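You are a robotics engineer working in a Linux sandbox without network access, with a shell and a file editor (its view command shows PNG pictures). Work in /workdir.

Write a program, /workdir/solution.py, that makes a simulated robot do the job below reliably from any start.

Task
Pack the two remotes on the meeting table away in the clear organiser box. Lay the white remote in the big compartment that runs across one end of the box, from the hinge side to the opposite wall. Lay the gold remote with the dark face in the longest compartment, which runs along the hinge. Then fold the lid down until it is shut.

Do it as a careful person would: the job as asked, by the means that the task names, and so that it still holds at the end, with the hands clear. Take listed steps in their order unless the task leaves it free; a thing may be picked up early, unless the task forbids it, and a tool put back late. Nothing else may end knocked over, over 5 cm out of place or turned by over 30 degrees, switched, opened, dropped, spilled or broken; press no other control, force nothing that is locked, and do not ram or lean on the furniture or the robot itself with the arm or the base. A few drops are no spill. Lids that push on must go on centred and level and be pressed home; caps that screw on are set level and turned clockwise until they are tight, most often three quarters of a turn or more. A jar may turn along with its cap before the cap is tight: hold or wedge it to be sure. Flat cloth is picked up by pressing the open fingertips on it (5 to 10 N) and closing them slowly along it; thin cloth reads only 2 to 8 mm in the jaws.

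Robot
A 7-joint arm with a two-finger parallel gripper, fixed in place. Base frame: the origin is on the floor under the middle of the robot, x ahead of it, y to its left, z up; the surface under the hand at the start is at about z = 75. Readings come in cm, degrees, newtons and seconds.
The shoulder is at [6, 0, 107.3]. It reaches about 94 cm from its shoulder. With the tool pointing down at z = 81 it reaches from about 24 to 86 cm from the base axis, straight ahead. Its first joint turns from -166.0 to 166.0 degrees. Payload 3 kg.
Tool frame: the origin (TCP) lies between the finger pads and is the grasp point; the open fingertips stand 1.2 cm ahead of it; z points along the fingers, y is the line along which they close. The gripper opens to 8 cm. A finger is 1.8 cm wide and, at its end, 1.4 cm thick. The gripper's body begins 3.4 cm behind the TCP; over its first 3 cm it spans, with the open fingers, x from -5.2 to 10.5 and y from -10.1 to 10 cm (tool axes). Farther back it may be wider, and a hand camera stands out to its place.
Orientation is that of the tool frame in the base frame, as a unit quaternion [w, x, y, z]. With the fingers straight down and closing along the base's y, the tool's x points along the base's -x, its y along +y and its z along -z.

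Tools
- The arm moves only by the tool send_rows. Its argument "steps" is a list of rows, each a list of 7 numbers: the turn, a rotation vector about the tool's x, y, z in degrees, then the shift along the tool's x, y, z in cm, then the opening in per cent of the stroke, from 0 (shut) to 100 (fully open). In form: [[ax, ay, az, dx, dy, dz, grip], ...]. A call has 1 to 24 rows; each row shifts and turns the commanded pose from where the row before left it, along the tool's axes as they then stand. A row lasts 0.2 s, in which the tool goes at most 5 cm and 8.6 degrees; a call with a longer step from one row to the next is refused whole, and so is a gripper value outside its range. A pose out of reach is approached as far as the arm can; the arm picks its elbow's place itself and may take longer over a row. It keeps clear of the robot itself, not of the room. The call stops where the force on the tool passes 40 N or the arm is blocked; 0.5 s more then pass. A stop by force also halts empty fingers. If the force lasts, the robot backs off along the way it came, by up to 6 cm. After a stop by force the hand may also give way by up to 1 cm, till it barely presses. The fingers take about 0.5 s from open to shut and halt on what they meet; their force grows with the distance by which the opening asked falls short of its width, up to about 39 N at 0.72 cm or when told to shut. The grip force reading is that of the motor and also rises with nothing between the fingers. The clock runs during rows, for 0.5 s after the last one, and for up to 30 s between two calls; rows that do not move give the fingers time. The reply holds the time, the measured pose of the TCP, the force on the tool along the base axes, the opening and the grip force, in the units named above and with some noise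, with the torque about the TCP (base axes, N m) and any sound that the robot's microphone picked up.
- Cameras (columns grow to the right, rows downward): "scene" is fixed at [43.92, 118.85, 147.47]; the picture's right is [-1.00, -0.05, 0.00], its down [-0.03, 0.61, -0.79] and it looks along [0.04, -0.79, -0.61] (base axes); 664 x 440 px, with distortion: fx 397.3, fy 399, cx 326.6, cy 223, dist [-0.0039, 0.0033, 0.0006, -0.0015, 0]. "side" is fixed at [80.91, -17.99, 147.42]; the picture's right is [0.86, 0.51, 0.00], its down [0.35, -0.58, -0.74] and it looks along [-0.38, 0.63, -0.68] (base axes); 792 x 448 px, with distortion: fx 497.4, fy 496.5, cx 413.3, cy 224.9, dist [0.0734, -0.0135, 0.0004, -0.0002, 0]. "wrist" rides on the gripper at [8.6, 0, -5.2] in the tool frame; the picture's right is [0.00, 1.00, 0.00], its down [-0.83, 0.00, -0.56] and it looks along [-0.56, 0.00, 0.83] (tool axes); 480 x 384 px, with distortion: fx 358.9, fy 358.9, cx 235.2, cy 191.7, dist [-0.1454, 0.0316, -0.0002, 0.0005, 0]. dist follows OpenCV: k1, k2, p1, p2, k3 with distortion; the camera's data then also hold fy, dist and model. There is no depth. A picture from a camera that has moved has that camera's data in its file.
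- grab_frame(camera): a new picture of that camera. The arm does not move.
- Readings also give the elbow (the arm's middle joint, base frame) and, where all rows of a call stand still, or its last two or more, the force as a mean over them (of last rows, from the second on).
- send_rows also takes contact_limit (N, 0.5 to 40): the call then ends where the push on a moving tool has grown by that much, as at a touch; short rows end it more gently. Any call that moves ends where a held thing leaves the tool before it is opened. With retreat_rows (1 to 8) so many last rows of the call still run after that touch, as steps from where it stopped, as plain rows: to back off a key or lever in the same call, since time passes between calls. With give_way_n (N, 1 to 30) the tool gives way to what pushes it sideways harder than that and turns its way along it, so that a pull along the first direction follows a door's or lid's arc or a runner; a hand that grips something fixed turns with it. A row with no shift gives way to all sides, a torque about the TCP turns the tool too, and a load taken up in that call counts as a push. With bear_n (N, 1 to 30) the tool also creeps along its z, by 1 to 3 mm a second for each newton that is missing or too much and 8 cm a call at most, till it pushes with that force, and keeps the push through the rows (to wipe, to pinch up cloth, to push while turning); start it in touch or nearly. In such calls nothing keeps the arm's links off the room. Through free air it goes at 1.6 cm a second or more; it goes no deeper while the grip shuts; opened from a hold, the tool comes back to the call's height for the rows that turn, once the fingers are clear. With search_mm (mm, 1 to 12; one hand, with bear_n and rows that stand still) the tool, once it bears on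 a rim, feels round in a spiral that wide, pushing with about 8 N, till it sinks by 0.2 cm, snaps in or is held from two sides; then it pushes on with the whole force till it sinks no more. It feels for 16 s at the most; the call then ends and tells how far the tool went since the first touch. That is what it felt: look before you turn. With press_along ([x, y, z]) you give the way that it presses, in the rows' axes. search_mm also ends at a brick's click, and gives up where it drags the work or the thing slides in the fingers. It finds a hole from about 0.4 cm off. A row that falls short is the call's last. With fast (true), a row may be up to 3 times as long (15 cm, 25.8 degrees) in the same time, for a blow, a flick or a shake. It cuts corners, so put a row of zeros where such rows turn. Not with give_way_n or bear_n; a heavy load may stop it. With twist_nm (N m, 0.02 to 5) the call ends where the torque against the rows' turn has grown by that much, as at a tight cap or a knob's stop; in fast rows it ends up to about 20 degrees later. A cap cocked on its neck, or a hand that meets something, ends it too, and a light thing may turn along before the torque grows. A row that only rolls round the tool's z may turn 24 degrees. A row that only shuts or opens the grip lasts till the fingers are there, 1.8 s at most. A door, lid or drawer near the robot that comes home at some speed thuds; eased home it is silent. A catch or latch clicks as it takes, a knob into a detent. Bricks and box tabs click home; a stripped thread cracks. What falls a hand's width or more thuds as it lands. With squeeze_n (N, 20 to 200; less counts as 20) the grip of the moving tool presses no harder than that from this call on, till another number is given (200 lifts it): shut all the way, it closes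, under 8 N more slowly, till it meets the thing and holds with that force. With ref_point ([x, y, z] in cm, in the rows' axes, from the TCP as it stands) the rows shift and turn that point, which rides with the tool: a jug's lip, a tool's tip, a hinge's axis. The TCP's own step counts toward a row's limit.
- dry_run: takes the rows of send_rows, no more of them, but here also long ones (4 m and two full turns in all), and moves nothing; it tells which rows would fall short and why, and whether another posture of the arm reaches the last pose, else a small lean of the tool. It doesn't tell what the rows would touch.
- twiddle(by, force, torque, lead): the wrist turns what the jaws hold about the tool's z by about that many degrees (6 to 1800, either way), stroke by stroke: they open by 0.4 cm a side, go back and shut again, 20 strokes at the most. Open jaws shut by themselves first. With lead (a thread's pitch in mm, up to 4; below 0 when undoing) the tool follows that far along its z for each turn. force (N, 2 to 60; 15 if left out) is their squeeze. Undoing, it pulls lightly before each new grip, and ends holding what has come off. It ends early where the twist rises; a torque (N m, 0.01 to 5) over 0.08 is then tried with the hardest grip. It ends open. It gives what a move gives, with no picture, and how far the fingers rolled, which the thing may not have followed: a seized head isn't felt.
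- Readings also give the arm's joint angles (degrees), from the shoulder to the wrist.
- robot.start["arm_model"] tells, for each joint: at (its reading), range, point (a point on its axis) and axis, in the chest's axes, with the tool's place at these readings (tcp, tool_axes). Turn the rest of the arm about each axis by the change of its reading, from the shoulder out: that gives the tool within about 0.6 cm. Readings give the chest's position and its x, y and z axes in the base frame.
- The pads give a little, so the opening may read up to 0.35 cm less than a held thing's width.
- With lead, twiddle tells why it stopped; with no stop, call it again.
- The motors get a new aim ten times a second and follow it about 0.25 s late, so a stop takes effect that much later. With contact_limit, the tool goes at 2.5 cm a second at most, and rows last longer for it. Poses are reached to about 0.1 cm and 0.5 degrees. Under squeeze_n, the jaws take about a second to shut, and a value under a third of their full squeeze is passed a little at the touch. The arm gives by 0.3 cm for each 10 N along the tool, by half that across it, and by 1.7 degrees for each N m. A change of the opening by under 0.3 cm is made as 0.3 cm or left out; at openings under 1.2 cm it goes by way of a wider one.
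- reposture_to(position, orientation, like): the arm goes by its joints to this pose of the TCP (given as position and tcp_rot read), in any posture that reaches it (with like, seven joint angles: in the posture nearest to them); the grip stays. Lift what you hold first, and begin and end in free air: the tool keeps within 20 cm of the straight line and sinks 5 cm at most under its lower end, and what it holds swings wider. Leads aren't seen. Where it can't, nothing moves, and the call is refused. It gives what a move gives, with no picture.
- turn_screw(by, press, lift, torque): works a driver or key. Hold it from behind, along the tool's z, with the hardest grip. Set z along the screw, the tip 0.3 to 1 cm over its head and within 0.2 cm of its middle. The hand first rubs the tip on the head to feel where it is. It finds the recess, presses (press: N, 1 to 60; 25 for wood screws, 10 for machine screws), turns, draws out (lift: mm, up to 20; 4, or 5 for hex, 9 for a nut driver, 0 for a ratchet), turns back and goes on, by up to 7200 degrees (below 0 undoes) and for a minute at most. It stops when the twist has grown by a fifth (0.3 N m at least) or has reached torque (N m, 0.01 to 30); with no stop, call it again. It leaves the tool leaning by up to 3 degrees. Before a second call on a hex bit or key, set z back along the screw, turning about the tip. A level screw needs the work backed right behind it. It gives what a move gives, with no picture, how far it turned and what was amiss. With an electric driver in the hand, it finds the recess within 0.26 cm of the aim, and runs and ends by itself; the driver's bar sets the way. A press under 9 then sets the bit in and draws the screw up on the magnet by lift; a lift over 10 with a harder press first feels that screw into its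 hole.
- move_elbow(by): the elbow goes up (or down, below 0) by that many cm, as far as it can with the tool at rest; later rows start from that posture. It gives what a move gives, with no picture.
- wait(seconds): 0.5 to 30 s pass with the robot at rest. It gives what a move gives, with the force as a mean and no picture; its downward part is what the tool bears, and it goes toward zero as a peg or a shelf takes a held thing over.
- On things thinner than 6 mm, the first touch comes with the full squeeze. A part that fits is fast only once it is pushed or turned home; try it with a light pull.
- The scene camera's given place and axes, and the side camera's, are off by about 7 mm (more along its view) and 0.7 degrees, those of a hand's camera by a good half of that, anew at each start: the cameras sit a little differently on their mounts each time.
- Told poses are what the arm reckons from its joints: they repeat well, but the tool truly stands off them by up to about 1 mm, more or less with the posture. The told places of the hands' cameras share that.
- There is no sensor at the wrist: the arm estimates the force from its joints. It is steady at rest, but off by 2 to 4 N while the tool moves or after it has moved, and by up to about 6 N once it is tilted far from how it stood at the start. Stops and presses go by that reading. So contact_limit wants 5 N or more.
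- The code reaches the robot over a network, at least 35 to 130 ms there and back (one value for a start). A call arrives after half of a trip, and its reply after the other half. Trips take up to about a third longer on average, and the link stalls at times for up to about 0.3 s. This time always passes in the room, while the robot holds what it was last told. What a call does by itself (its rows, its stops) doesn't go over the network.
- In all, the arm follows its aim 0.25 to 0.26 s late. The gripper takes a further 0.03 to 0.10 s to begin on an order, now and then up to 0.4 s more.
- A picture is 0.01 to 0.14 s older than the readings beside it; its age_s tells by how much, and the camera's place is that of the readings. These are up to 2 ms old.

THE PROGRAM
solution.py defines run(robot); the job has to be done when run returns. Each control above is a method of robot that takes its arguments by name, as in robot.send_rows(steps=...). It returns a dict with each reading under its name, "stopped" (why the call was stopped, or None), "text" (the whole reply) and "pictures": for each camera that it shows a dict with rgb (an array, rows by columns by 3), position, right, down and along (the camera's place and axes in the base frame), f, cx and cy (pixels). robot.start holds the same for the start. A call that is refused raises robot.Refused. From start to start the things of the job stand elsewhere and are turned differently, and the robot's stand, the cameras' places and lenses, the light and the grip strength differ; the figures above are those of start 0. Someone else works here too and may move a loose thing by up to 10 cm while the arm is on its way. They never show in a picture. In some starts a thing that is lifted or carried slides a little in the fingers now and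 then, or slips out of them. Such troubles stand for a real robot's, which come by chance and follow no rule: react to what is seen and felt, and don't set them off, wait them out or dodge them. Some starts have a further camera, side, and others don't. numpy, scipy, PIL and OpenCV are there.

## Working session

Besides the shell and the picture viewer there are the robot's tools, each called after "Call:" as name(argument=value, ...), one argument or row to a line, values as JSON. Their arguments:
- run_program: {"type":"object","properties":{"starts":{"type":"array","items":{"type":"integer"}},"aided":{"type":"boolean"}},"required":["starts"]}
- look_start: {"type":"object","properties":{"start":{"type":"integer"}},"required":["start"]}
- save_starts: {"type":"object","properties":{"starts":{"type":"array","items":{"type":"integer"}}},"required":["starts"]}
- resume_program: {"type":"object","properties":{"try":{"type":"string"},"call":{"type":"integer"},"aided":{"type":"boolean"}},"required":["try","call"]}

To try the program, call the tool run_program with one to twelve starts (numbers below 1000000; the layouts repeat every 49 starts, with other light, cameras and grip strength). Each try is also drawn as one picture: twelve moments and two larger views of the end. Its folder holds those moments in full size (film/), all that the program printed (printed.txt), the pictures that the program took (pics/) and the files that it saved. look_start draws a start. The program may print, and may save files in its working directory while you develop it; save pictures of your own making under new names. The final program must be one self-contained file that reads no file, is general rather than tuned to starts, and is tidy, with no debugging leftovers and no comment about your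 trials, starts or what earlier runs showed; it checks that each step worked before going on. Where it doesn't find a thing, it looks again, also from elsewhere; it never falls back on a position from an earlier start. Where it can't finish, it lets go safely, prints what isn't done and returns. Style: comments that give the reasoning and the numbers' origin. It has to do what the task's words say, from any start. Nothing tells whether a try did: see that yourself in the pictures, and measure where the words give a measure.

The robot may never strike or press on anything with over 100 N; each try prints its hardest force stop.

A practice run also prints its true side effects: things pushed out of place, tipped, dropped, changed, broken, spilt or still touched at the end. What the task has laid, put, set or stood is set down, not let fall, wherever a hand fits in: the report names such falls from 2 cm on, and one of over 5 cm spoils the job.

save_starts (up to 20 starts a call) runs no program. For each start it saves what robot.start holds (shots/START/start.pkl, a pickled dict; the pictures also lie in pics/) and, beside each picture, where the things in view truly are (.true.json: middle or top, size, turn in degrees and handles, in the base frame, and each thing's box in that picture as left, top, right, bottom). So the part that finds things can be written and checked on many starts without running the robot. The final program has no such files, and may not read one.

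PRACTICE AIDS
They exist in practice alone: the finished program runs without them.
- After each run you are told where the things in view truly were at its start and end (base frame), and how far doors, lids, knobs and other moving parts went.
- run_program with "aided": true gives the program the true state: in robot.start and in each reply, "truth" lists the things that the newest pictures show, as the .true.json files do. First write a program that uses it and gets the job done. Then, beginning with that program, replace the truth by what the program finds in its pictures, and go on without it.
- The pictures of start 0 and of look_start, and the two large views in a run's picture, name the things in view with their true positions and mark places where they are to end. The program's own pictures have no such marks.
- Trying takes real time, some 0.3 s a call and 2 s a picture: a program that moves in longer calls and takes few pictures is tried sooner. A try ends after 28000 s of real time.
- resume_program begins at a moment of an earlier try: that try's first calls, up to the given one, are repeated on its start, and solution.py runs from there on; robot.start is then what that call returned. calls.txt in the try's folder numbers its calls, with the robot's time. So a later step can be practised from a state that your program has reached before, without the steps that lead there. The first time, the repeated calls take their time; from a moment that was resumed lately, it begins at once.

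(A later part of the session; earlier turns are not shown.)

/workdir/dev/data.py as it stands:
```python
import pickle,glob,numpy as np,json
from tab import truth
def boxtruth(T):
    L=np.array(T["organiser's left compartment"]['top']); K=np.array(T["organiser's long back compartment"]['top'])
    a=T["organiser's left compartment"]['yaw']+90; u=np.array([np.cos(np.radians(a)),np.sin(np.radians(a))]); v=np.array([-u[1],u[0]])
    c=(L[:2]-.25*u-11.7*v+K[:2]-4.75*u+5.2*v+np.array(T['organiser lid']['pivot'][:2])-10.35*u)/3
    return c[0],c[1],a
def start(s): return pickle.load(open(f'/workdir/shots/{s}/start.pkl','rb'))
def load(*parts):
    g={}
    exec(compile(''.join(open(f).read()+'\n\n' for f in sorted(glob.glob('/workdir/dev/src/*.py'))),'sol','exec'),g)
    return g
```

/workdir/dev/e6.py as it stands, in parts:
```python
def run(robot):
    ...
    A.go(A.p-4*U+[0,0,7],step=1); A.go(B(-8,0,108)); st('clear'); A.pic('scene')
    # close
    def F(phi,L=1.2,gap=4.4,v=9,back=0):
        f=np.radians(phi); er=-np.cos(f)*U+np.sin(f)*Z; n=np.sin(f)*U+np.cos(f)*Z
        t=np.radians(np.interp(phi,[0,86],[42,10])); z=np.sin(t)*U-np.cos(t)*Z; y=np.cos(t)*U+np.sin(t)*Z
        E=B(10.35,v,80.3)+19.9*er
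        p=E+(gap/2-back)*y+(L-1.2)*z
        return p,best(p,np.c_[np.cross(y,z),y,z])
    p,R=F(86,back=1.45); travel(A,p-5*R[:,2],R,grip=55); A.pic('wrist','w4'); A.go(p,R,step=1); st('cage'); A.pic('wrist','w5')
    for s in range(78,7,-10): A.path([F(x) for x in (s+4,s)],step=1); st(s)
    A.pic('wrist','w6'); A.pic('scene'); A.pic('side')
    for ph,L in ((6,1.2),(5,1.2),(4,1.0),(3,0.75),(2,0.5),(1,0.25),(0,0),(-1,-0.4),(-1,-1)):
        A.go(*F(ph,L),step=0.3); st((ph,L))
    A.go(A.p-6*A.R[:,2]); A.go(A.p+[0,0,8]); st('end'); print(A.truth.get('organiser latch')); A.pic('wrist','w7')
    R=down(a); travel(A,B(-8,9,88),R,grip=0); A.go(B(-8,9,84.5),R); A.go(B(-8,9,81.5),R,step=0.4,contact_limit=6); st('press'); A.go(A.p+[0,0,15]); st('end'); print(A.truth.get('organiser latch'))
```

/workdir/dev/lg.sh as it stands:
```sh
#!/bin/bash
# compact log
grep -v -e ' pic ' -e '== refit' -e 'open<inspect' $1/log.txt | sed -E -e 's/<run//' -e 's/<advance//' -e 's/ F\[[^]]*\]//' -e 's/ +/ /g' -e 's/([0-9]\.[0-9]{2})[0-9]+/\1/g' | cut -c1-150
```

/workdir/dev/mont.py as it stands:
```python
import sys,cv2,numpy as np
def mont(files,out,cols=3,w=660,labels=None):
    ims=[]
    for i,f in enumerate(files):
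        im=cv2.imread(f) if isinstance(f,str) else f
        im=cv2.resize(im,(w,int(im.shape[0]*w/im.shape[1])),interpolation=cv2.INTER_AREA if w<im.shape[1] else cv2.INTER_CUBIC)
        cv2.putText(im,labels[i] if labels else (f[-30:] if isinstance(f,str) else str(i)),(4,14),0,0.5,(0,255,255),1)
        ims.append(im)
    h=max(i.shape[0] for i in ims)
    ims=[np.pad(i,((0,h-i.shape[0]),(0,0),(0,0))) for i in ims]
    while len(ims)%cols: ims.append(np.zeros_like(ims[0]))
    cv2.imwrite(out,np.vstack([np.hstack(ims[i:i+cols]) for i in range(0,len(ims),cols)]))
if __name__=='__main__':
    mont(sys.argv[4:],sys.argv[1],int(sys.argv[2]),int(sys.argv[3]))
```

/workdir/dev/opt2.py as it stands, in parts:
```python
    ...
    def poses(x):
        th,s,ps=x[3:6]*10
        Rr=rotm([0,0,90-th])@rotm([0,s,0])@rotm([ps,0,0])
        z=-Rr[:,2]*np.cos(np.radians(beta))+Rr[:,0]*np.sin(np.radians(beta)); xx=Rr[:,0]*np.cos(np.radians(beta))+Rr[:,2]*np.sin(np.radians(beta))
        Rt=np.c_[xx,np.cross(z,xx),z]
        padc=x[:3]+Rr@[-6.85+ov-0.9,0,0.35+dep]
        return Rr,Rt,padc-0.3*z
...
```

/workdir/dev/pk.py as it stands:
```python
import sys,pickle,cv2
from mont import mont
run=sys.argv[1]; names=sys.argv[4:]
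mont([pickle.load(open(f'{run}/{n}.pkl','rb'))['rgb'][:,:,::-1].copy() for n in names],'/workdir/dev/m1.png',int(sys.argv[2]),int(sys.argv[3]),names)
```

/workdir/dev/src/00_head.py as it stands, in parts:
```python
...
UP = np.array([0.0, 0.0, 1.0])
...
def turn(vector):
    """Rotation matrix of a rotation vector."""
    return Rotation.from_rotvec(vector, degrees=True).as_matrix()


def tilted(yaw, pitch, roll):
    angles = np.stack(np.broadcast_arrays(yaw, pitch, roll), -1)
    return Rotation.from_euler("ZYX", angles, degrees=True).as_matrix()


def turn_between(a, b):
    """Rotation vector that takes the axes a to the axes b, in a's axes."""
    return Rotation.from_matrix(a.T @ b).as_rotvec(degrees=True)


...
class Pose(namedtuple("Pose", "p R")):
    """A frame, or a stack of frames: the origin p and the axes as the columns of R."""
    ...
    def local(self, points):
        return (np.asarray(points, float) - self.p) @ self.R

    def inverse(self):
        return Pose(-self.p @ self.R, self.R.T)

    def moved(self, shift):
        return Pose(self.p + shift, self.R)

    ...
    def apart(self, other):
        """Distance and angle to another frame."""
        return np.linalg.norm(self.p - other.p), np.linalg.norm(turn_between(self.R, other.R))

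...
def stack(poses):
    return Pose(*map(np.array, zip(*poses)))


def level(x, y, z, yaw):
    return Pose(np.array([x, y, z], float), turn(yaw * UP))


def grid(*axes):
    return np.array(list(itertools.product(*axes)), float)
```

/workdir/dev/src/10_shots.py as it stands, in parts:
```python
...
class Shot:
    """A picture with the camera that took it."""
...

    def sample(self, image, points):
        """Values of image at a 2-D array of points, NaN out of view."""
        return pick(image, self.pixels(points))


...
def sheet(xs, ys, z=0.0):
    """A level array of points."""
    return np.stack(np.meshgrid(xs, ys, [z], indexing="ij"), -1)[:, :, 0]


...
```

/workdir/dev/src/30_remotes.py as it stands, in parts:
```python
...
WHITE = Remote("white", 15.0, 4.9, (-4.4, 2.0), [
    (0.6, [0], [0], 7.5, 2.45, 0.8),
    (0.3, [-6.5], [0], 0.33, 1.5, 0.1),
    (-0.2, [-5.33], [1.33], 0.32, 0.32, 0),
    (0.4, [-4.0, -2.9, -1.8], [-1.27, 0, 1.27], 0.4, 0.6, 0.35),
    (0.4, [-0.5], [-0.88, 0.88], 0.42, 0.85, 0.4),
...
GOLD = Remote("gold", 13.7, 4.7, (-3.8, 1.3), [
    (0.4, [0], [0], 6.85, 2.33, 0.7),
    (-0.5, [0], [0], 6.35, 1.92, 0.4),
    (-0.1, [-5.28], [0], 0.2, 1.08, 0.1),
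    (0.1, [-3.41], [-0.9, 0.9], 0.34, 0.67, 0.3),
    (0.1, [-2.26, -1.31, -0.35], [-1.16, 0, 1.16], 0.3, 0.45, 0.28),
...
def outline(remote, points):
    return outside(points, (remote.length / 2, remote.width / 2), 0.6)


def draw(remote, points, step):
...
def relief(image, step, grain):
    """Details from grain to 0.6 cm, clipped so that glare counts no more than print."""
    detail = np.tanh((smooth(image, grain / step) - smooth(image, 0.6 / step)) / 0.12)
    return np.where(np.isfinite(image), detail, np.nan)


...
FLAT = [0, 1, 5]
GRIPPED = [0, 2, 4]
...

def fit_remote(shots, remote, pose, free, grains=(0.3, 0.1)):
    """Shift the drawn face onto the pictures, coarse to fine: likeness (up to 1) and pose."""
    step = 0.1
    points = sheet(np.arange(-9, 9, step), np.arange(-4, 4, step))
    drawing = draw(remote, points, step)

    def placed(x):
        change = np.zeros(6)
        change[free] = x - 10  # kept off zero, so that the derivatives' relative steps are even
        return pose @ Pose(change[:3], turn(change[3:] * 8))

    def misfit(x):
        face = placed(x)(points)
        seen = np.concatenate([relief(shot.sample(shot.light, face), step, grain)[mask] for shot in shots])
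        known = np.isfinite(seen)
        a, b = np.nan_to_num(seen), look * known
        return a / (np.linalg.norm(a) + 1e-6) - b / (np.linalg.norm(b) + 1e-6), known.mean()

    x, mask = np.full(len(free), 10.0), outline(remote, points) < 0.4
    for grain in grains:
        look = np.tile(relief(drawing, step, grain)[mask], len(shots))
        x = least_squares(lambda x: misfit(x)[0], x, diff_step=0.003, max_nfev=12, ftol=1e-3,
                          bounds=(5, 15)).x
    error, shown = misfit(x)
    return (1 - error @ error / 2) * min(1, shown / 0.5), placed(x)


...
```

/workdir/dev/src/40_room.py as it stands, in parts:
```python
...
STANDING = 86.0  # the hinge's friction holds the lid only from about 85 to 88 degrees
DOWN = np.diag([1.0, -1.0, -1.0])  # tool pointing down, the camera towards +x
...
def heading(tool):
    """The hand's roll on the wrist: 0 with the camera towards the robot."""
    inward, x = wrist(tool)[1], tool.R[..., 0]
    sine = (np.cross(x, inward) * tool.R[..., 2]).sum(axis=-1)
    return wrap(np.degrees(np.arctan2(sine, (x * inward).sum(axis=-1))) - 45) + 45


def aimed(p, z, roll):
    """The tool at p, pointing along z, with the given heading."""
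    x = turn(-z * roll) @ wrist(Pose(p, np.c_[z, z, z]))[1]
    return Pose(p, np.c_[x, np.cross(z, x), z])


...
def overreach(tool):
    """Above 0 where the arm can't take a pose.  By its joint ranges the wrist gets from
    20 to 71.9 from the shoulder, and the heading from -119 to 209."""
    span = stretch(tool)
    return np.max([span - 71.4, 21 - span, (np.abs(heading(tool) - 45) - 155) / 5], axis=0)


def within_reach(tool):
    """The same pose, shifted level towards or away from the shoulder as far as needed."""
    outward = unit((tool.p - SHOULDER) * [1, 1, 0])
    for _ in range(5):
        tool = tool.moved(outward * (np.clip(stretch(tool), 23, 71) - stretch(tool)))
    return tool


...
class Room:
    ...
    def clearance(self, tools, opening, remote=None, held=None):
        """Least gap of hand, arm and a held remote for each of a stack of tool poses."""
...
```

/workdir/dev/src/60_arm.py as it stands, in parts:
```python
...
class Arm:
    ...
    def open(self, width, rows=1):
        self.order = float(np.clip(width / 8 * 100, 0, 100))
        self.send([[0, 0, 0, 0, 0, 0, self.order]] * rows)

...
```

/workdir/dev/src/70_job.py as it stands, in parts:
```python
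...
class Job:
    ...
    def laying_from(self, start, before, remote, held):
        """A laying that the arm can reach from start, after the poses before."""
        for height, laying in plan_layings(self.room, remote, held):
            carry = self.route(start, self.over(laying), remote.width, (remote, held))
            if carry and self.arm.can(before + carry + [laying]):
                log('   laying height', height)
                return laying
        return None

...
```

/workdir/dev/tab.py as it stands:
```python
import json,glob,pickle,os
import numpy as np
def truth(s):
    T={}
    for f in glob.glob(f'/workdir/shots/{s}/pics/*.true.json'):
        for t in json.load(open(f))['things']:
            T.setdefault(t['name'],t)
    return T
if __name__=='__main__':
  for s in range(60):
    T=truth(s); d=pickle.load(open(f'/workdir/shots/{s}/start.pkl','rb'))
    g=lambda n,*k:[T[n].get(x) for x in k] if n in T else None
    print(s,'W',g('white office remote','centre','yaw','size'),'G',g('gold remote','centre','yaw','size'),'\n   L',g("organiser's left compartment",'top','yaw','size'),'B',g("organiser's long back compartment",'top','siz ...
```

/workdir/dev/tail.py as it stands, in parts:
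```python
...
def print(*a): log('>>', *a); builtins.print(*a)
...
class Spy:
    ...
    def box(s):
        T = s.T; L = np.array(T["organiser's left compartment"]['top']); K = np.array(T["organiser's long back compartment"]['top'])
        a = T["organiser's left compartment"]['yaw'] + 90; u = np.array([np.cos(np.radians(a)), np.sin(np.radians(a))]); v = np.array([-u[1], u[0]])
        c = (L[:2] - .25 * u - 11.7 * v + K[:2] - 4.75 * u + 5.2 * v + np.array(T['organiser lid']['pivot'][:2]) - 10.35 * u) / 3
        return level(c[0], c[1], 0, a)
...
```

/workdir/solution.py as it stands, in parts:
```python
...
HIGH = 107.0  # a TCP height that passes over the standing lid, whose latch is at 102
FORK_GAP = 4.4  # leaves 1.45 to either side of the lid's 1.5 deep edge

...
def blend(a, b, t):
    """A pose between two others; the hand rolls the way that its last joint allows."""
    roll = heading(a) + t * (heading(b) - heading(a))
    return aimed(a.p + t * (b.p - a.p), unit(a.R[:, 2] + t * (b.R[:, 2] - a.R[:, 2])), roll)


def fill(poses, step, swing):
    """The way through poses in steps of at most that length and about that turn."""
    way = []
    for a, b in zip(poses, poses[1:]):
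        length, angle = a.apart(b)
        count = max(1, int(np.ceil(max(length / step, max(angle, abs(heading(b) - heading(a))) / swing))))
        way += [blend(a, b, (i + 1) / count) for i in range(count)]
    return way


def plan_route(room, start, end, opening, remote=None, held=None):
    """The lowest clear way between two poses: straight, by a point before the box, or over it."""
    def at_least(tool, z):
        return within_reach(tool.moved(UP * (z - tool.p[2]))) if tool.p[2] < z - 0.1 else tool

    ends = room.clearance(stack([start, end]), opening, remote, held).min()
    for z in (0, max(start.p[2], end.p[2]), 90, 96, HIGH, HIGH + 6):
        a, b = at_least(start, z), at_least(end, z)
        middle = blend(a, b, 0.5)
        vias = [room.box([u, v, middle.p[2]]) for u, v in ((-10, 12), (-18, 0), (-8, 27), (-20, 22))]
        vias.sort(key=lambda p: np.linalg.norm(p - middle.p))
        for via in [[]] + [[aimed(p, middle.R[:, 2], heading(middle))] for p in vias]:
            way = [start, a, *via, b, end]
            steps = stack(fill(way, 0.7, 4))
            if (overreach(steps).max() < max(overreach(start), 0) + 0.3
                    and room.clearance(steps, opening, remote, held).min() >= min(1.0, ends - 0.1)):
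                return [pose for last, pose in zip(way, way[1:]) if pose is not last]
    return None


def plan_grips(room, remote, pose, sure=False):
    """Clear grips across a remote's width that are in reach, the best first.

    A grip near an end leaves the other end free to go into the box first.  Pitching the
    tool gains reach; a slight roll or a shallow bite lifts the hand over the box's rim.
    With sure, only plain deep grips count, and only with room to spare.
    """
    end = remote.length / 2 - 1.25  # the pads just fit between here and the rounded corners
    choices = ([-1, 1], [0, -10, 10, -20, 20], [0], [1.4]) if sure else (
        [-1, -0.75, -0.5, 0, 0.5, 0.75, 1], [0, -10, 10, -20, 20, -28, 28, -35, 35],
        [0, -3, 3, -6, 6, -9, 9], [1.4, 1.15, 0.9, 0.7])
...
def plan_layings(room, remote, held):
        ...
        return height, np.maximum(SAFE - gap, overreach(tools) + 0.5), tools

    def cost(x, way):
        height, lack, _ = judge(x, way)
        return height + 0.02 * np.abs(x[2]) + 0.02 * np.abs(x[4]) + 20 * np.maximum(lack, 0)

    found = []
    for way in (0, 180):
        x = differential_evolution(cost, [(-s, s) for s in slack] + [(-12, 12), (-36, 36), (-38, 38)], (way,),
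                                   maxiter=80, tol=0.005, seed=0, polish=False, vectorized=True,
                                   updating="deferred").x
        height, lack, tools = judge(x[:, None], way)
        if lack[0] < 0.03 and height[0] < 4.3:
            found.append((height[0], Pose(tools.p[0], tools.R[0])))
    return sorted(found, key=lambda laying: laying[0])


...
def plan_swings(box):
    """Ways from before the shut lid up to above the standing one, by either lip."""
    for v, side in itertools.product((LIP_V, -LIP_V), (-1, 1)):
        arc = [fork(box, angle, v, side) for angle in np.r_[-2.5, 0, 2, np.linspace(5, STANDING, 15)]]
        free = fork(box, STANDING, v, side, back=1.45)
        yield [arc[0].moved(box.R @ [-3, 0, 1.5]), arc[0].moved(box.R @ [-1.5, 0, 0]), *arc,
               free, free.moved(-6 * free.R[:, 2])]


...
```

```bash
cd /workdir/runs && ../dev/lg.sh 017_start35 | grep -v -e 'in place' -e label -e ' met ' | awk '/grip/{p=1} p' | head -75
```

```text
 grip 1.0 1.39 6.9 [ 5.41 -0. 3.85] 
#28 t57.8 take<pack n5 p[49.26, 72.33, 83.31] w4.91 q[38, 67, 30, 68, -56, 21, -149] 
 lid 86.0 box [58.4 36. ] 0 | [-5.7 42.2 82.4] -120 0 | [-21. -12.5 75.9] -90 0
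 in hand 0.84 [-0.01 -0. -0.08] [-0. 1.69 0. ]
#30 t61.0 go<pack n11 p[51.54, 47.78, 86.21] w4.91 q[34, 32, 14, 111, -54, 31, -90] 
 lid 86.0 box [58.4 36. ] 0 | [-0.3 11.8 84.1] -179 10 | [-21. -12.5 75.9] -90 0
 in hand 0.83 [0.07 0. 0.02] [ 0. 2.04 -0. ]
#32 t64.6 feel<pack n14 p[52.1, 47.61, 79.7] w4.91 q[37, 40, 10, 107, -60, 27, -84] 
 lid 86.0 box [58.4 36. ] 0 | [ 0.3 11.7 77.6] -179 10 | [-21. -12.5 75.9] -90 0
#33 t66.0 open<let_go<pack n3 p[52.08, 47.66, 79.69] w5.41 q[37, 40, 10, 107, -60, 27, -84] 
 lid 86.0 box [58.4 36. ] 0 | [ 0.1 11.7 76.1] -179 0 | [-21. -12.5 75.9] -90 0
#34 t67.5 back_off<let_go<pack n5 p[51.59, 47.69, 86.15] w5.41 q[34, 32, 14, 111, -54, 31, -90] 
#35 t72.7 go<inspect n22 p[48.03, 31.41, 104.57] w5.41 q[24, -3, 14, 127, -1, 54, -14] 
#36 t73.8 go<inspect n3 p[47.6, 29.24, 106.99] w5.41 q[22, -7, 13, 126, 2, 60, -1] 
#41 t85.4 go<examine<find n5 p[31.07, 18.95, 106.87] w8.0 q[26, -44, 10, 158, 8, 66, -7] 
 examine gold 0.81 [-20.97 -12.35 76.8 ]
 laying height 3.97
#45 t89.2 open<approach<take<pack n1 p[31.13, 18.98, 106.92] w6.7 q[26, -44, 10, 158, 8, 66, -7] 
#46 t91.6 go<approach<take<pack n9 p[37.46, 29.28, 85.64] w6.7 q[33, 5, 10, 151, -3, 24, -45] 
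 close look 0.89 0.12 0.56
#48 t93.2 take<pack n4 p[37.32, 29.42, 79.55] w6.7 q[34, 16, 8, 150, -8, 15, -42] 
#49 t95.0 feel<take<pack n6 p[37.36, 29.38, 76.64] w6.7 q[36, 22, 5, 148, -10, 10, -41] 
#50 t96.5 open<take<pack n1 p[37.35, 29.37, 76.64] w4.66 q[36, 22, 5, 148, -10, 10, -41] 
 lid 86.0 box [58.4 36. ] 0 | [ 0.1 11.7 76.1] -179 0 | [-21. -12.5 75.9] -89 0
 grip -1.0 1.4 6.7 [ 5.57 0. -0.16] 
#52 t98.1 take<pack n5 p[37.27, 29.31, 83.15] w4.66 q[32, 10, 11, 151, -5, 20, -45] 
 lid 86.0 box [58.4 36. ] 0 | [ 0.1 11.7 76.1] -179 0 | [-21.2 -12.5 82.4] -89 0
 in hand 0.74 [-0.01 0. 0.06] [-0. -0.8 0. ]
#54 t100.9 go<pack n9 p[61.34, 38.92, 89.73] w4.66 q[31, 30, 2, 123, -12, -12, -38] 
 lid 86.0 box [58.4 36. ] 0 | [ 0.1 11.7 76.1] -179 0 | [ 3.5 -1.8 86.2] -105 43
 in hand 0.57 [ 0.33 0. -0.17] [ 0. 2.14 -0. ]
#56 t104.7 feel<pack n14 p[61.78, 38.71, 83.63] w4.66 q[34, 39, -1, 119, -10, -17, -39] stopped in row 14: the force on the tool changed by as much as
 lid 86.0 box [58.4 36. ] 0 | [ 0.1 11.7 76.1] -179 0 | [ 3.8 -2.2 80.3] -104 41
 touch [-0.08 -0.03 0.54]
#57 t106.1 open<let_go<pack n3 p[61.78, 38.74, 83.7] w5.15 q[33, 39, 0, 119, -11, -17, -39] 
 lid 86.0 box [58.4 36. ] 0 | [ 0.1 11.7 76.1] -179 0 | [ 4.5 -1.6 76.1] -92 0
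#58 t107.7 back_off<let_go<pack n5 p[61.71, 38.75, 90.21] w5.15 q[30, 30, 2, 122, -12, -11, -38] 
 lid 87.5 box [58.4 36. ] 0 | [ 0.1 11.7 76.1] -179 0 | [ 4.5 -1.6 76.1] -92 0
>> Trying again: there is no clear way for the hand
#59 t109.9 back_off<recover n5 p[61.51, 38.63, 96.71] w5.06 q[26, 21, 8, 124, -13, -4, -38] thud 
 lid 118.2 box [56.4 34.6] 3 | [35.6 2.9 85.9] 171 61 | [ 7.5 -1.4 77.5] 91 154
#60 t112.8 go<inspect n11 p[47.35, 29.36, 107.05] w5.15 q[22, -7, 14, 126, 2, 60, -1] 
 lid 5.0 box [66.6 35. ] 3 | [36.1 7. 76. ] 87 180 | [ 5.9 -1.2 76.1] -89 0
#63 t115.1 open<survey<inspect n1 p[47.36, 29.38, 107.04] w7.94 q[22, -7, 14, 126, 2, 60, -1] 
#66 t122.0 overhead<survey<inspect n7 p[61.89, 13.39, 106.93] w7.94 q[10, 5, 3, 113, 0, 62, 0] 
#68 t124.5 overhead<survey<inspect n6 p[48.95, 0.03, 107.06] w7.94 q[3, -20, -3, 140, -2, 60, 2] 
#70 t127.3 overhead<survey<inspect n8 p[42.78, 23.98, 107.13] w7.94 q[21, -19, 12, 139, 5, 60, -4] 
#72 t131.8 overhead<survey<inspect n13 p[42.74, -23.91, 106.96] w7.94 q[-14, -20, -18, 139, -7, 60, 6] 
#74 t137.6 overhead<survey<inspect n19 p[25.51, 41.85, 106.96] w7.94 q[38, -16, 26, 135, 8, 60, -6] 
REFUSED send_rows row 10 steps farther than a row can; nothing moved
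>> Trying again: row 10 steps farther than a row can; nothing moved
#76 t139.7 back_off<recover n5 p[25.0, 41.91, 113.49] w7.94 q[38, -19, 25, 128, 8, 70, -6] 
#77 t142.5 go<inspect n7 p[47.5, 29.32, 106.95] w7.94 q[22, -7, 13, 126, 2, 60, -1] 
#80 t145.4 open<survey<inspect n1 p[47.59, 29.25, 106.96] w7.94 q[22, -7, 13, 126, 2, 60, -1] 
#83 t152.4 overhead<survey<inspect n7 p[61.85, 13.37, 107.11] w7.94 q[11, 5, 2, 113, 0, 62, 0] 
#85 t154.8 overhead<survey<inspect n6 p[48.96, 0.01, 106.96] w7.94 q[4, -20, -4, 140, -1, 60, 1] 
#87 t157.8 overhead<survey<inspect n8 p[42.83, 23.96, 106.83] w7.94 q[21, -19, 11, 139, 4, 60, -3] 
#89 t161.7 overhead<survey<inspect n13 p[42.77, -24.0, 107.14] w7.94 q[-13, -20, -19, 138, -8, 60, 6] 
#91 t166.7 overhead<survey<inspect n19 p[25.22, 42.03, 107.0] w7.94 q[40, -16, 24, 134, 7, 60, -6] 
REFUSED send_rows row 10 steps farther than a row can; nothing moved
>> Trying again: row 10 steps farther than a row can; nothing moved
#93 t168.9 back_off<recover n5 p[24.87, 41.98, 113.59] w7.94 q[40, -19, 23, 128, 8, 70, -6] 
#94 t170.9 go<inspect n7 p[47.67, 29.12, 106.87] w7.94 q[24, -7, 11, 126, 1, 60, -1] 
#97 t173.0 open<survey<inspect n1 p[47.57, 29.18, 106.93] w7.94 q[24, -7, 11, 126, 1, 60, -1] 
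#100 t180.0 overhead<survey<inspect n7 p[61.83, 13.3, 106.94] w7.94 q[13, 5, 1, 113, 0, 63, 0] 
#102 t181.8 overhead<survey<inspect n3 p[62.25, 21.09, 107.0] w7.94 q[17, 9, 4, 107, -1, 64, 1] 
#104 t184.6 overhead<survey<inspect n8 p[49.0, -0.01, 106.97] w7.94 q[6, -20, -5, 141, -2, 59, 1] 
#106 t187.4 overhead<survey<inspect n8 p[42.84, 23.96, 106.92] w7.94 q[22, -18, 10, 138, 4, 60, -3] 
#108 t191.3 overhead<survey<inspect n13 p[42.72, -24.01, 107.08] w7.94 q[-12, -20, -20, 138, -8, 61, 6] 
#110 t196.3 overhead<survey<inspect n19 p[25.66, 42.11, 106.64] w7.94 q[40, -15, 24, 134, 7, 60, -5] 
REFUSED send_rows row 10 steps farther than a row can; nothing moved
>> Trying again: row 10 steps farther than a row can; nothing moved
#112 t198.5 back_off<recover n5 p[25.16, 42.04, 113.19] w7.94 q[40, -19, 23, 128, 7, 70, -6] 
#113 t200.5 go<inspect n7 p[47.61, 29.25, 106.97] w7.94 q[24, -6, 10, 126, 1, 61, -1] 
#116 t202.6 open<survey<inspect n1 p[47.58, 29.23, 106.96] w7.94 q[24, -6, 10, 126, 1, 60, -1] 
```

```bash
cd /workdir/dev && cat > t14.py <<'E'
import time,sys,pickle
from data import *
G=load(); globals().update(G)
np.set_printoptions(suppress=True,linewidth=200,precision=1)
import re
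src=''.join(open(f).read()+'\n\n' for f in sorted(glob.glob('/workdir/dev/src/*.py')))
def job(a):
    pitch,depth,yawlim=a
    g={}; exec(src.replace('[(-12, 12), (-36, 36), (-38, 38)]',f'[(-{yawlim}, {yawlim}), (-40, 40), (-50, 50)]').replace('height[0] < 4.3','height[0] < 6').replace('maxiter=80','maxiter=150'),g)
    room=g['Room'](g['level'](58.4,31,0,0),86); rem=g['GOLD']
    R=tilted(0,pitch,0)@DOWN; tips=(grid([-.9,.9],[-2.35,2.35],[1.2])@R.T)[:,2]
    tool=g['Pose'](np.array([-5.6-0.6*R[0,2],0,-depth-tips.min()]),R)
    L=g['plan_layings'](room,rem,g['settled'](tool.inverse()))
    o=f'pitch {pitch} depth {depth} yaw {yawlim}:'
    for h,t in L:
        p=t@tool.inverse(); o+=f' h {h:.2f} tcp {room.box.local(t.p)} z {t.R[:,2]*57} ypr {Rotation.from_matrix(p.R).as_euler("ZYX",degrees=True)} |'
    return o
from multiprocessing import Pool
with Pool(2) as P:
    for o in P.imap(job,[(p,d,y) for y in (12,25) for d in (1.4,1.0) for p in (-35,-20,0,20,35)]): print(o)
E
export OMP_NUM_THREADS=1 OPENBLAS_NUM_THREADS=1; time python3 t14.py
```

```text
pitch -35 depth 1.4 yaw 12: h 3.80 tcp [  2.  -13.   83.4] z [ 19.3   6.6 -53.2] ypr [ 79.5  26.5 -22.3] | h 3.80 tcp [ 2.   2.3 83.4] z [ 19.3  -6.6 -53.2] ypr [-79.6  26.5  22.3] |
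pitch -20 depth 1.4 yaw 12: h 3.76 tcp [  3.6 -10.9  82.8] z [ 29.9   0.8 -48.5] ypr [ 90.1  22.8 -34. ] | h 3.76 tcp [ 3.6  2.9 82.8] z [ 30.   -0.8 -48.5] ypr [-90.1  22.9  34. ] |
pitch 0 depth 1.4 yaw 12: h 3.95 tcp [ 3.4  0.8 83.1] z [ 28.9  20.6 -44.6] ypr [-92.4  26.1  29.4] |
pitch 20 depth 1.4 yaw 12: h 4.21 tcp [ 2.4 -0.  83.7] z [ 21.4  42.1 -31.9] ypr [-86.9  29.9  26.2] |
pitch 35 depth 1.4 yaw 12:
pitch -35 depth 1.0 yaw 12: h 3.63 tcp [ 2.   3.  83.4] z [ 19.2  -8.4 -53. ] ypr [-80.3  24.8  22. ] | h 3.63 tcp [  2.  -11.8  83.4] z [ 19.2   8.4 -53. ] ypr [ 80.3  24.8 -22.1] |
pitch -20 depth 1.0 yaw 12: h 3.60 tcp [  3.6 -11.7  82.8] z [ 30.    2.1 -48.5] ypr [ 90.   21.2 -34. ] | h 3.60 tcp [ 3.6 -2.3 82.8] z [ 29.9  -2.1 -48.5] ypr [-90.1  21.3  34. ] |
pitch 0 depth 1.0 yaw 12: h 3.71 tcp [ 3.6 -2.6 82.9] z [ 29.8  17.  -45.6] ypr [-95.7  23.5  29.3] |
pitch 20 depth 1.0 yaw 12: h 3.99 tcp [ 2.2 -0.2 83.7] z [ 20.4  41.1 -33.9] ypr [-86.4  27.6  25.3] |
pitch 35 depth 1.0 yaw 12: h 4.83 tcp [ 2.4 -3.7 85.1] z [ 20.6  51.4 -13.4] ypr [-90.1  37.4  26.1] |
pitch -35 depth 1.4 yaw 25: h 3.80 tcp [ 2.   3.2 83.4] z [ 19.2  -6.6 -53.2] ypr [-79.6  26.5  22.3] | h 3.80 tcp [  2.  -13.4  83.4] z [ 19.3   6.6 -53.2] ypr [ 79.5  26.5 -22.3] |
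pitch -20 depth 1.4 yaw 25: h 3.74 tcp [ 3.6 -9.2 82.8] z [ 29.7   1.9 -48.6] ypr [ 92.1  22.7 -33.8] | h 3.76 tcp [ 3.6 -2.5 82.8] z [ 29.9  -0.7 -48.5] ypr [-90.   22.8  34. ] |
pitch 0 depth 1.4 yaw 25: h 3.98 tcp [ 3.4  2.2 83.1] z [ 28.6  21.7 -44.3] ypr [-90.1  26.2  30. ] | h 4.48 tcp [  5.4 -13.2  83.9] z [ 38.5 -12.8 -40. ] ypr [107.2  30.5 -35.4] |
pitch 20 depth 1.4 yaw 25: h 4.21 tcp [ 2.4 -2.8 83.7] z [ 21.4  42.1 -32. ] ypr [-86.9  29.9  26.2] |
pitch 35 depth 1.4 yaw 25:
pitch -35 depth 1.0 yaw 25: h 3.63 tcp [ 2.   3.  83.4] z [ 19.2  -8.3 -53. ] ypr [-80.1  24.8  22. ] | h 3.78 tcp [ 3.4 -7.5 83.2] z [ 27.4  15.5 -47.5] ypr [ 89.8  22.6 -35.8] |
pitch -20 depth 1.0 yaw 25: h 3.60 tcp [ 3.6 -0.9 82.8] z [ 30.   -2.1 -48.4] ypr [-90.   21.2  34. ] | h 3.60 tcp [  3.6 -13.6  82.8] z [ 29.9   2.2 -48.5] ypr [ 90.2  21.3 -34. ] |
pitch 0 depth 1.0 yaw 25: h 3.71 tcp [ 3.6  3.3 82.9] z [ 29.8  17.  -45.6] ypr [-95.8  23.6  29.3] | h 4.23 tcp [  5.1 -13.2  83.7] z [ 37.  -12.2 -41.6] ypr [106.1  27.8 -34.4] |
pitch 20 depth 1.0 yaw 25: h 3.99 tcp [ 2.2  1.9 83.7] z [ 20.4  41.1 -33.8] ypr [-86.3  27.6  25.4] |
pitch 35 depth 1.0 yaw 25: h 4.83 tcp [ 2.4 -0.4 85.1] z [ 20.6  51.4 -13.4] ypr [-90.   37.4  26.1] |
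real	0m14.807s
user	0m23.288s
sys	0m4.861s
```

```bash
cd /workdir/dev && cat > ed.py <<'E'
def sub(f,a,b):
    p='/workdir/dev/src/'+f; s=open(p).read(); assert s.count(a)==1,(f,s.count(a),a); open(p,'w').write(s.replace(a,b))
def between(f,a,b,new):
    p='/workdir/dev/src/'+f; s=open(p).read(); i=s.index(a); j=s.index(b,i) if b else len(s); open(p,'w').write(s[:i]+new+s[j:])
E
python3 - <<'P'
from ed import *
between('50_plan.py','def fill(','def plan_grips','''def fill(poses, step, swing):
    """The way through poses in steps of at most that length and about that turn."""
    way = []
    for a, b in zip(poses, poses[1:]):
        least = max(a.apart(b)[0] / step, abs(heading(b) - heading(a)) / swing, 1)
        for count in np.ceil(least * 1.3 ** np.arange(18)).astype(int):
            part = [blend(a, b, (i + 1) / count) for i in range(count)]
            if max(last.apart(pose)[1] for last, pose in zip([a] + part, part)) < 1.2 * swing:
                break
        way += part
    return way


def plan_escape(room, tool, opening, remote=None, held=None):
    """A pose with room around it, reached by a short straight move that comes no nearer to anything."""
    now = room.clearance(stack([tool]), opening, remote, held)[0]
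    if now >= ROOMY:
        return tool

    def cost(end):
        steps = Pose(np.linspace(tool.p, end.p, 13)[1:], np.tile(tool.R, (12, 1, 1)))
        gaps = room.clearance(steps, opening, remote, held)
        return 10 * max(now - gaps.min(), 0) - min(gaps[-1], ROOMY) + 0.03 * tool.apart(end)[0]

    shifts = grid([-6, -3, -0.6, 0, 3], [-3, 0, 3], [0, 1, 3, 7]) @ room.box.R.T
    return min((within_reach(tool.moved(shift)) for shift in shifts), key=cost)


def plan_route(room, start, end, *hand):
    """The lowest clear way between two poses: straight, by a point before the box, or over it."""
    def at_least(tool, z):
        return within_reach(tool.moved(UP * (z - tool.p[2]))) if tool.p[2] < z - 0.1 else tool

    first, last = plan_escape(room, start, *hand), plan_escape(room, end, *hand)
    least = min(1.0, room.clearance(stack([first, last]), *hand).min() - 0.1)
    for z in (0, max(first.p[2], last.p[2]), 90, 96, HIGH, HIGH + 6):
        a, b = at_least(first, z), at_least(last, z)
        middle = blend(a, b, 0.5)
        vias = [room.box([u, v, middle.p[2]]) for u, v in ((-10, 12), (-6, -4), (-18, 0), (-8, 27), (-20, 22))]
        vias.sort(key=lambda p: np.linalg.norm(p - middle.p))
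        for via in [[]] + [[aimed(p, middle.R[:, 2], heading(middle))] for p in vias]:
            steps = stack(fill([first, a, *via, b, last], 0.7, 4))
            if (overreach(steps).max() < max(overreach(start), 0) + 0.3
                    and room.clearance(steps, *hand).min() >= least):
                way = [start, first, a, *via, b, last, end]
                return [pose for before, pose in zip(way, way[1:]) if pose is not before]
    return None


''')
sub('50_plan.py','FORK_GAP = 4.4  # leaves 1.45 to either side of the lid\'s 1.5 deep edge','ROOMY = 1.2  # a gap that allows for cut corners in quick moves\nFORK_GAP = 5.4  # keeps the upper finger 0.5 over the shut lid while the lower one is under its lip')
sub('50_plan.py','np.r_[-2.5, 0, 2, np.linspace(5, STANDING, 15)]','np.r_[-2, 0, 2, np.linspace(5, STANDING, 15)]')
sub('50_plan.py','back=1.45)','back=1.6)')
between('30_remotes.py','def fit_remote','    def placed','''def fit_remote(shots, remote, pose, free, grains=(0.3, 0.1), model=None):
    """Shift the face onto the pictures, coarse to fine: likeness (up to 1) and pose.

    The face is drawn, or else cut from model, a picture and the remote's pose in it.
    """
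    step = 0.1
    points = sheet(np.arange(-9, 9, step), np.arange(-4, 4, step))
    mask = outline(remote, points) < 0.4
    if model:
        drawing = model[0].sample(model[0].light, model[1](points))
        mask = np.isfinite(drawing) & (outline(remote, points) < -0.3)
    else:
        drawing = draw(remote, points, step)

''')
sub('30_remotes.py','    x, mask = np.full(len(free), 10.0), outline(remote, points) < 0.4\n','    x = np.full(len(free), 10.0)\n')
P
cat > t15.py <<'E'
import pickle,glob,sys
from data import *
G=load(); globals().update(G)
np.set_printoptions(suppress=True,linewidth=200,precision=2)
def tool(d):
    r=d['reading']; w,x,y,z=r['tcp_rot']; return Pose(np.array(r['position'],float),Rotation.from_quat([x,y,z,w]).as_matrix())
for run in sys.argv[1:]:
    ref=None
    for f in sorted(glob.glob(f'../runs/{run}/p*_wrist.pkl')):
        d=pickle.load(open(f,'rb')); w=d['reading']['grip_width']
        if not any(k in d['who'] for k in ('look<take','slid<','in_hand')) or not 4.5<w<5: ref=None; continue
        rem,nm=(WHITE,'white office remote') if w>4.8 else (GOLD,'gold remote'); T=d['truth'][nm]; t=tool(d); sh=Shot(d)
        if ref is None:
            pose=level(*T['centre'][:2],76.8,T['yaw']+90); pose=fit_remote([sh],rem,pose,FLAT)[1]; ref=(sh,pose); held=t.inverse()@pose; continue
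        o=f'{f[8:]} {rem.name}'
        for gr in ((0.3,0.1),(0.4,0.15,0.06)):
            l,p=fit_remote([sh],rem,t@held,GRIPPED,gr,model=ref); s=t.inverse()@p
            o+=f' | {l:.2f} {held.local(s.p)[[0,2]]} {turn_between(held.R,s.R)[1]:.1f}'
        print(o,'true', (t@held).local(T['centre']))
E
export OMP_NUM_THREADS=1; python3 t15.py 014_start1 014_start5 014_start12 014_start35 017_start20 017_start35 017_start46
```

```text
014_start1/p031_wrist.pkl white | 0.77 [0. 0.] 0.0 | 0.73 [0.02 0.02] 0.3 true [-0.03 -0.28 -0.92]
014_start1/p053_wrist.pkl gold | 0.83 [-0.01  0.03] -0.3 | 0.79 [-0.02  0.06] 0.0 true [-0.14 -0.13 -0.87]
014_start5/p029_wrist.pkl white | 0.75 [-0.06  0.18] 1.0 | 0.71 [-0.04  0.2 ] 1.2 true [ 0.05 -0.04 -0.86]
014_start5/p051_wrist.pkl gold | 0.68 [-0.11  0.05] 0.1 | 0.58 [-0.13 -0.  ] 0.7 true [-0.07  0.04 -0.97]
014_start12/p030_wrist.pkl white | 0.87 [0.08 0.08] -0.8 | 0.86 [0.11 0.14] -1.0 true [-0.2  -0.37 -0.95]
014_start12/p054_wrist.pkl gold | 0.73 [0.12 0.09] -0.3 | 0.66 [0.21 0.23] -1.1 true [-0.06  0.1  -0.86]
014_start35/p048_wrist.pkl white | 0.95 [0.05 0.03] 0.8 | 0.93 [0.08 0.04] 1.5 true [-0.07  0.06 -0.92]
017_start20/p047_wrist.pkl white | 0.95 [0.06 0.12] -1.0 | 0.96 [0.03 0.01] -0.2 true [-0.07 -0.03 -0.93]
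017_start20/p049_wrist.pkl white | 0.75 [ 0.1  -0.24] 5.2 | 0.65 [ 0.12 -0.21] 5.1 true [-0.11  0.03 -1.39]
017_start20/p052_wrist.pkl white | 0.80 [ 0.05 -0.02] 0.6 | 0.71 [0.09 0.11] -0.5 true [-0.1   0.03 -1.27]
017_start20/p055_wrist.pkl white | 0.72 [ 0.11 -0.06] 1.4 | 0.69 [ 0.12 -0.03] 1.3 true [-0.09  0.08 -1.34]
017_start20/p079_wrist.pkl gold | 0.96 [-0.01  0.02] -0.5 | 0.95 [0.   0.03] -0.6 true [-0.12  0.01 -0.88]
017_start20/p081_wrist.pkl gold | 0.65 [ 0.24 -0.11] 4.3 | 0.57 [ 0.26 -0.07] 4.9 true [-0.2   0.08 -1.37]
017_start20/p084_wrist.pkl gold | 0.64 [ 0.13 -0.22] 5.8 | 0.55 [ 0.21 -0.17] 6.5 true [-0.22  0.05 -1.41]
017_start35/p029_wrist.pkl white | 0.96 [-0.    0.07] 0.3 | 0.95 [-0.    0.06] 0.4 true [-0.04 -0.05 -0.84]
017_start35/p031_wrist.pkl white | 0.92 [0.09 0.1 ] -0.0 | 0.91 [0.09 0.09] 0.1 true [-0.05 -0.1  -0.75]
017_start35/p053_wrist.pkl gold | 0.98 [-0.03  0.01] 0.0 | 0.99 [-0.03  0.01] -0.1 true [ 0.02 -0.03 -0.9 ]
017_start35/p055_wrist.pkl gold | 0.78 [ 0.34 -0.17] 2.8 | 0.79 [ 0.31 -0.26] 3.7 true [ 0.01 -0.01 -1.36]
017_start46/p388_wrist.pkl white | 0.91 [0.03 0.02] 0.0 | 0.88 [0.04 0.03] -0.0 true [ 0.06 -0.19 -0.9 ]
017_start46/p390_wrist.pkl white | 0.92 [0.1  0.08] -0.4 | 0.92 [0.08 0.07] -0.5 true [ 0.06 -0.2  -0.95]
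017_start46/p413_wrist.pkl gold | 0.94 [ 0.01 -0.  ] 0.1 | 0.92 [ 0.01 -0.01] 0.1 true [-0.26 -0.1  -0.84]
017_start46/p415_wrist.pkl gold | 0.68 [-0.01  0.02] 0.4 | 0.64 [-0.02  0.03] 0.6 true [-0.23  0.02 -0.91]
```

```bash
cd /workdir/dev && python3 pk.py ../runs/017_start20 4 330 p045_wrist p047_wrist p049_wrist p052_wrist p077_wrist p079_wrist p081_wrist p084_wrist
```

```text
(no output)
```

View /workdir/dev/m1.png

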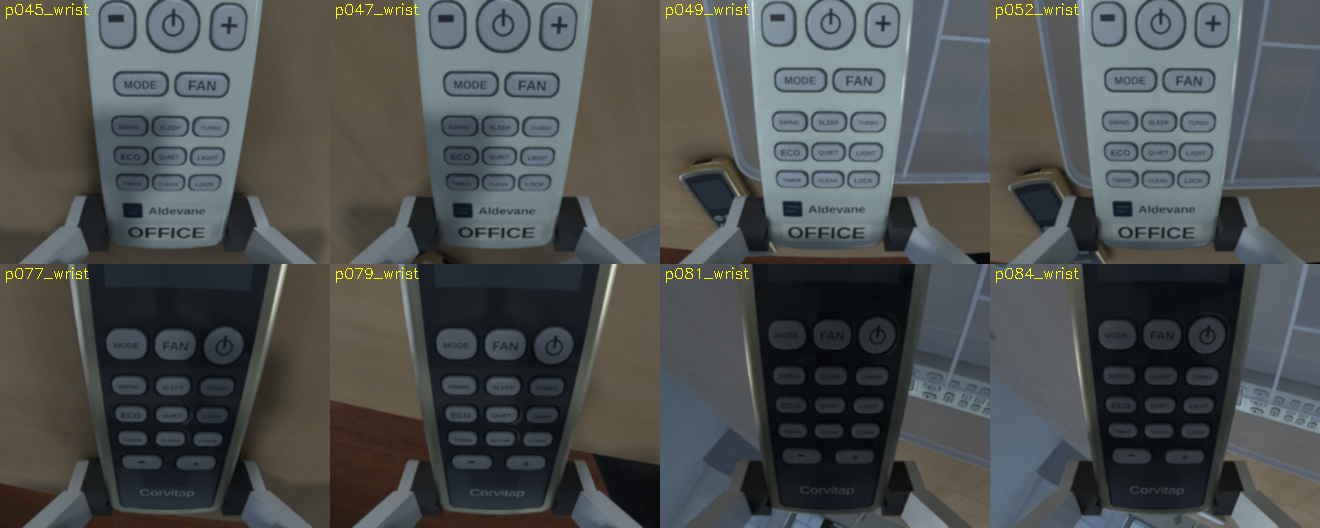

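```bash
cd /workdir/dev && python3 - <<'P'
from ed import *
sub('10_shots.py','''    def sample(self, image, points):''','''    def soft_light(self, place, size):
        """The light without details finer than size at that place, which sampling would garble."""
        sigma = size * self.picture["f"] / max(np.linalg.norm(place - self.eye.p), 5)
        return cv2.GaussianBlur(self.light, (0, 0), sigma)

    def sample(self, image, points):''')
sub('30_remotes.py','model[0].sample(model[0].light, model[1](points))','model[0].sample(model[0].soft_light(model[1].p, 0.04), model[1](points))')
sub('30_remotes.py','''        seen = np.concatenate([relief(shot.sample(shot.light, face), step, grain)[mask] for shot in shots])''','''        seen = np.concatenate([relief(shot.sample(light, face), step, grain)[mask]
                               for shot, light in zip(shots, lights)])''')
sub('30_remotes.py','    x = np.full(len(free), 10.0)\n','    x, lights = np.full(len(free), 10.0), [shot.soft_light(pose.p, 0.04) for shot in shots]\n')
P
sed -i 's/for gr in ((0.3,0.1),(0.4,0.15,0.06)):/for gr in ((0.3,0.1),(0.15,0.06),(0.2,0.1,0.06,0.06)):/' t15.py; export OMP_NUM_THREADS=1; python3 t15.py 014_start5 014_start12 017_start20 017_start35
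```

```text
014_start5/p029_wrist.pkl white | 0.85 [-0.15  0.36] 3.0 | 0.83 [-0.11  0.27] 2.4 | 0.83 [-0.11  0.28] 2.6 true [-0.01  0.21 -0.86]
014_start5/p051_wrist.pkl gold | 0.71 [-0.2  -0.03] 1.3 | 0.70 [-0.1   0.03] 0.2 | 0.69 [-0.11  0.05] 0.1 true [-0.06 -0.   -0.97]
014_start12/p030_wrist.pkl white | 0.88 [0.11 0.15] -1.3 | 0.90 [0.08 0.1 ] -0.9 | 0.90 [0.08 0.1 ] -0.9 true [-0.46 -0.75 -0.95]
014_start12/p054_wrist.pkl gold | 0.75 [0.37 0.46] -3.0 | 0.76 [0.25 0.3 ] -2.1 | 0.74 [0.3  0.38] -2.6 true [-0.08 -0.09 -0.86]
017_start20/p047_wrist.pkl white | 0.98 [0.04 0.06] -0.6 | 0.98 [0.03 0.01] -0.2 | 0.98 [0.03 0.01] -0.2 true [-0.61  0.04 -0.93]
017_start20/p049_wrist.pkl white | 0.87 [ 0.01 -0.44] 4.5 | 0.87 [ 0.02 -0.47] 5.0 | 0.87 [ 0.01 -0.51] 5.3 true [-0.65  0.09 -1.39]
017_start20/p052_wrist.pkl white | 0.87 [-0.02 -0.3 ] 2.9 | 0.87 [-0.03 -0.35] 3.5 | 0.87 [-0.02 -0.32] 3.2 true [-0.64  0.1  -1.27]
017_start20/p055_wrist.pkl white | 0.85 [ 0.03 -0.39] 4.1 | 0.83 [ 0.03 -0.38] 4.0 | 0.83 [ 0.03 -0.38] 4.0 true [-0.62  0.15 -1.34]
017_start20/p079_wrist.pkl gold | 0.97 [0.01 0.04] -0.6 | 0.97 [-0.    0.02] -0.5 | 0.97 [-0.    0.02] -0.5 true [-0.23 -0.09 -0.88]
017_start20/p081_wrist.pkl gold | 0.71 [ 0.07 -0.38] 6.5 | 0.68 [ 0.15 -0.23] 4.5 | 0.70 [ 0.08 -0.37] 5.8 true [-0.31 -0.01 -1.37]
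017_start20/p084_wrist.pkl gold | 0.66 [ 0.09 -0.4 ] 8.1 | 0.64 [ 0.18 -0.17] 4.2 | 0.66 [ 0.09 -0.34] 5.8 true [-0.33 -0.04 -1.41]
017_start35/p029_wrist.pkl white | 0.99 [-0.01  0.05] 0.2 | 0.98 [-0.01  0.04] 0.2 | 0.98 [-0.01  0.04] 0.2 true [-0.04 -0.01 -0.84]
017_start35/p031_wrist.pkl white | 0.95 [0.13 0.16] 1.6 | 0.93 [0.12 0.14] 1.0 | 0.94 [0.1 0.1] 0.4 true [-0.05 -0.06 -0.75]
017_start35/p053_wrist.pkl gold | 0.98 [-0.01  0.03] -0.0 | 0.98 [-0.01  0.03] -0.0 | 0.98 [-0.01  0.03] -0.0 true [ 0.09 -0.01 -0.9 ]
017_start35/p055_wrist.pkl gold | 0.84 [ 0.27 -0.29] 3.8 | 0.80 [ 0.35 -0.17] 2.9 | 0.82 [ 0.3  -0.25] 3.6 true [ 0.08  0.01 -1.36]
```

```bash
cd /workdir/dev && python3 - <<'P'
s=open('t15.py').read()
s=s.replace("t=tool(d); sh=Shot(d)","sh=Shot(d); t=tool(d)\n        if ref is None: mount=t.inverse()@sh.told\n        t=sh.told@mount.inverse()")
s=s.replace("((0.3,0.1),(0.15,0.06),(0.2,0.1,0.06,0.06))","((0.3,0.1),(0.2,0.1,0.06))")
open('t15.py','w').write(s)
P
export OMP_NUM_THREADS=1; python3 t15.py 014_start5 014_start12 017_start20 017_start35
```

```text
014_start5/p029_wrist.pkl white | 0.88 [-0.14  0.33] 3.0 | 0.88 [-0.1   0.27] 2.6 true [-0.01  0.16 -0.87]
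014_start5/p051_wrist.pkl gold | 0.73 [-0.19  0.05] 0.7 | 0.71 [-0.02  0.19] -1.6 true [-0.06 -0.03 -0.95]
014_start12/p030_wrist.pkl white | 0.89 [0.08 0.15] -1.3 | 0.90 [0.04 0.1 ] -0.9 true [-0.51 -0.75 -0.96]
014_start12/p054_wrist.pkl gold | 0.76 [0.22 0.37] -2.4 | 0.76 [0.17 0.31] -2.1 true [-0.18 -0.17 -0.86]
017_start20/p047_wrist.pkl white | 0.99 [0.02 0.07] -0.5 | 0.99 [0.01 0.02] -0.1 true [-0.63  0.02 -0.91]
017_start20/p049_wrist.pkl white | 0.88 [ 0.04 -0.45] 5.2 | 0.88 [ 0.04 -0.43] 4.9 true [-0.62  0.08 -1.36]
017_start20/p052_wrist.pkl white | 0.88 [ 0.06 -0.28] 2.8 | 0.88 [ 0.05 -0.32] 3.2 true [-0.57  0.08 -1.27]
017_start20/p055_wrist.pkl white | 0.86 [ 0.05 -0.34] 3.6 | 0.87 [ 0.04 -0.39] 4.1 true [-0.61  0.11 -1.35]
017_start20/p079_wrist.pkl gold | 0.98 [0.03 0.05] -0.6 | 0.98 [0.03 0.05] -0.5 true [-0.2  -0.07 -0.86]
017_start20/p081_wrist.pkl gold | 0.76 [ 0.15 -0.33] 6.2 | 0.77 [ 0.13 -0.33] 5.4 true [-0.27  0.11 -1.36]
017_start20/p084_wrist.pkl gold | 0.75 [ 0.16 -0.32] 6.7 | 0.76 [ 0.15 -0.32] 5.4 true [-0.29  0.1  -1.42]
017_start35/p029_wrist.pkl white | 0.99 [0.   0.01] 0.0 | 1.00 [0. 0.] 0.0 true [-0.03  0.02 -0.87]
017_start35/p031_wrist.pkl white | 0.97 [0.02 0.06] 0.6 | 0.97 [0.02 0.04] 0.3 true [-0.13 -0.01 -0.81]
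017_start35/p053_wrist.pkl gold | 0.99 [0.03 0.04] -0.1 | 0.99 [0.03 0.03] -0.1 true [ 0.13 -0.02 -0.9 ]
017_start35/p055_wrist.pkl gold | 0.87 [ 0.21 -0.29] 3.9 | 0.86 [ 0.25 -0.24] 3.7 true [ 0.01  0.1  -1.36]
```

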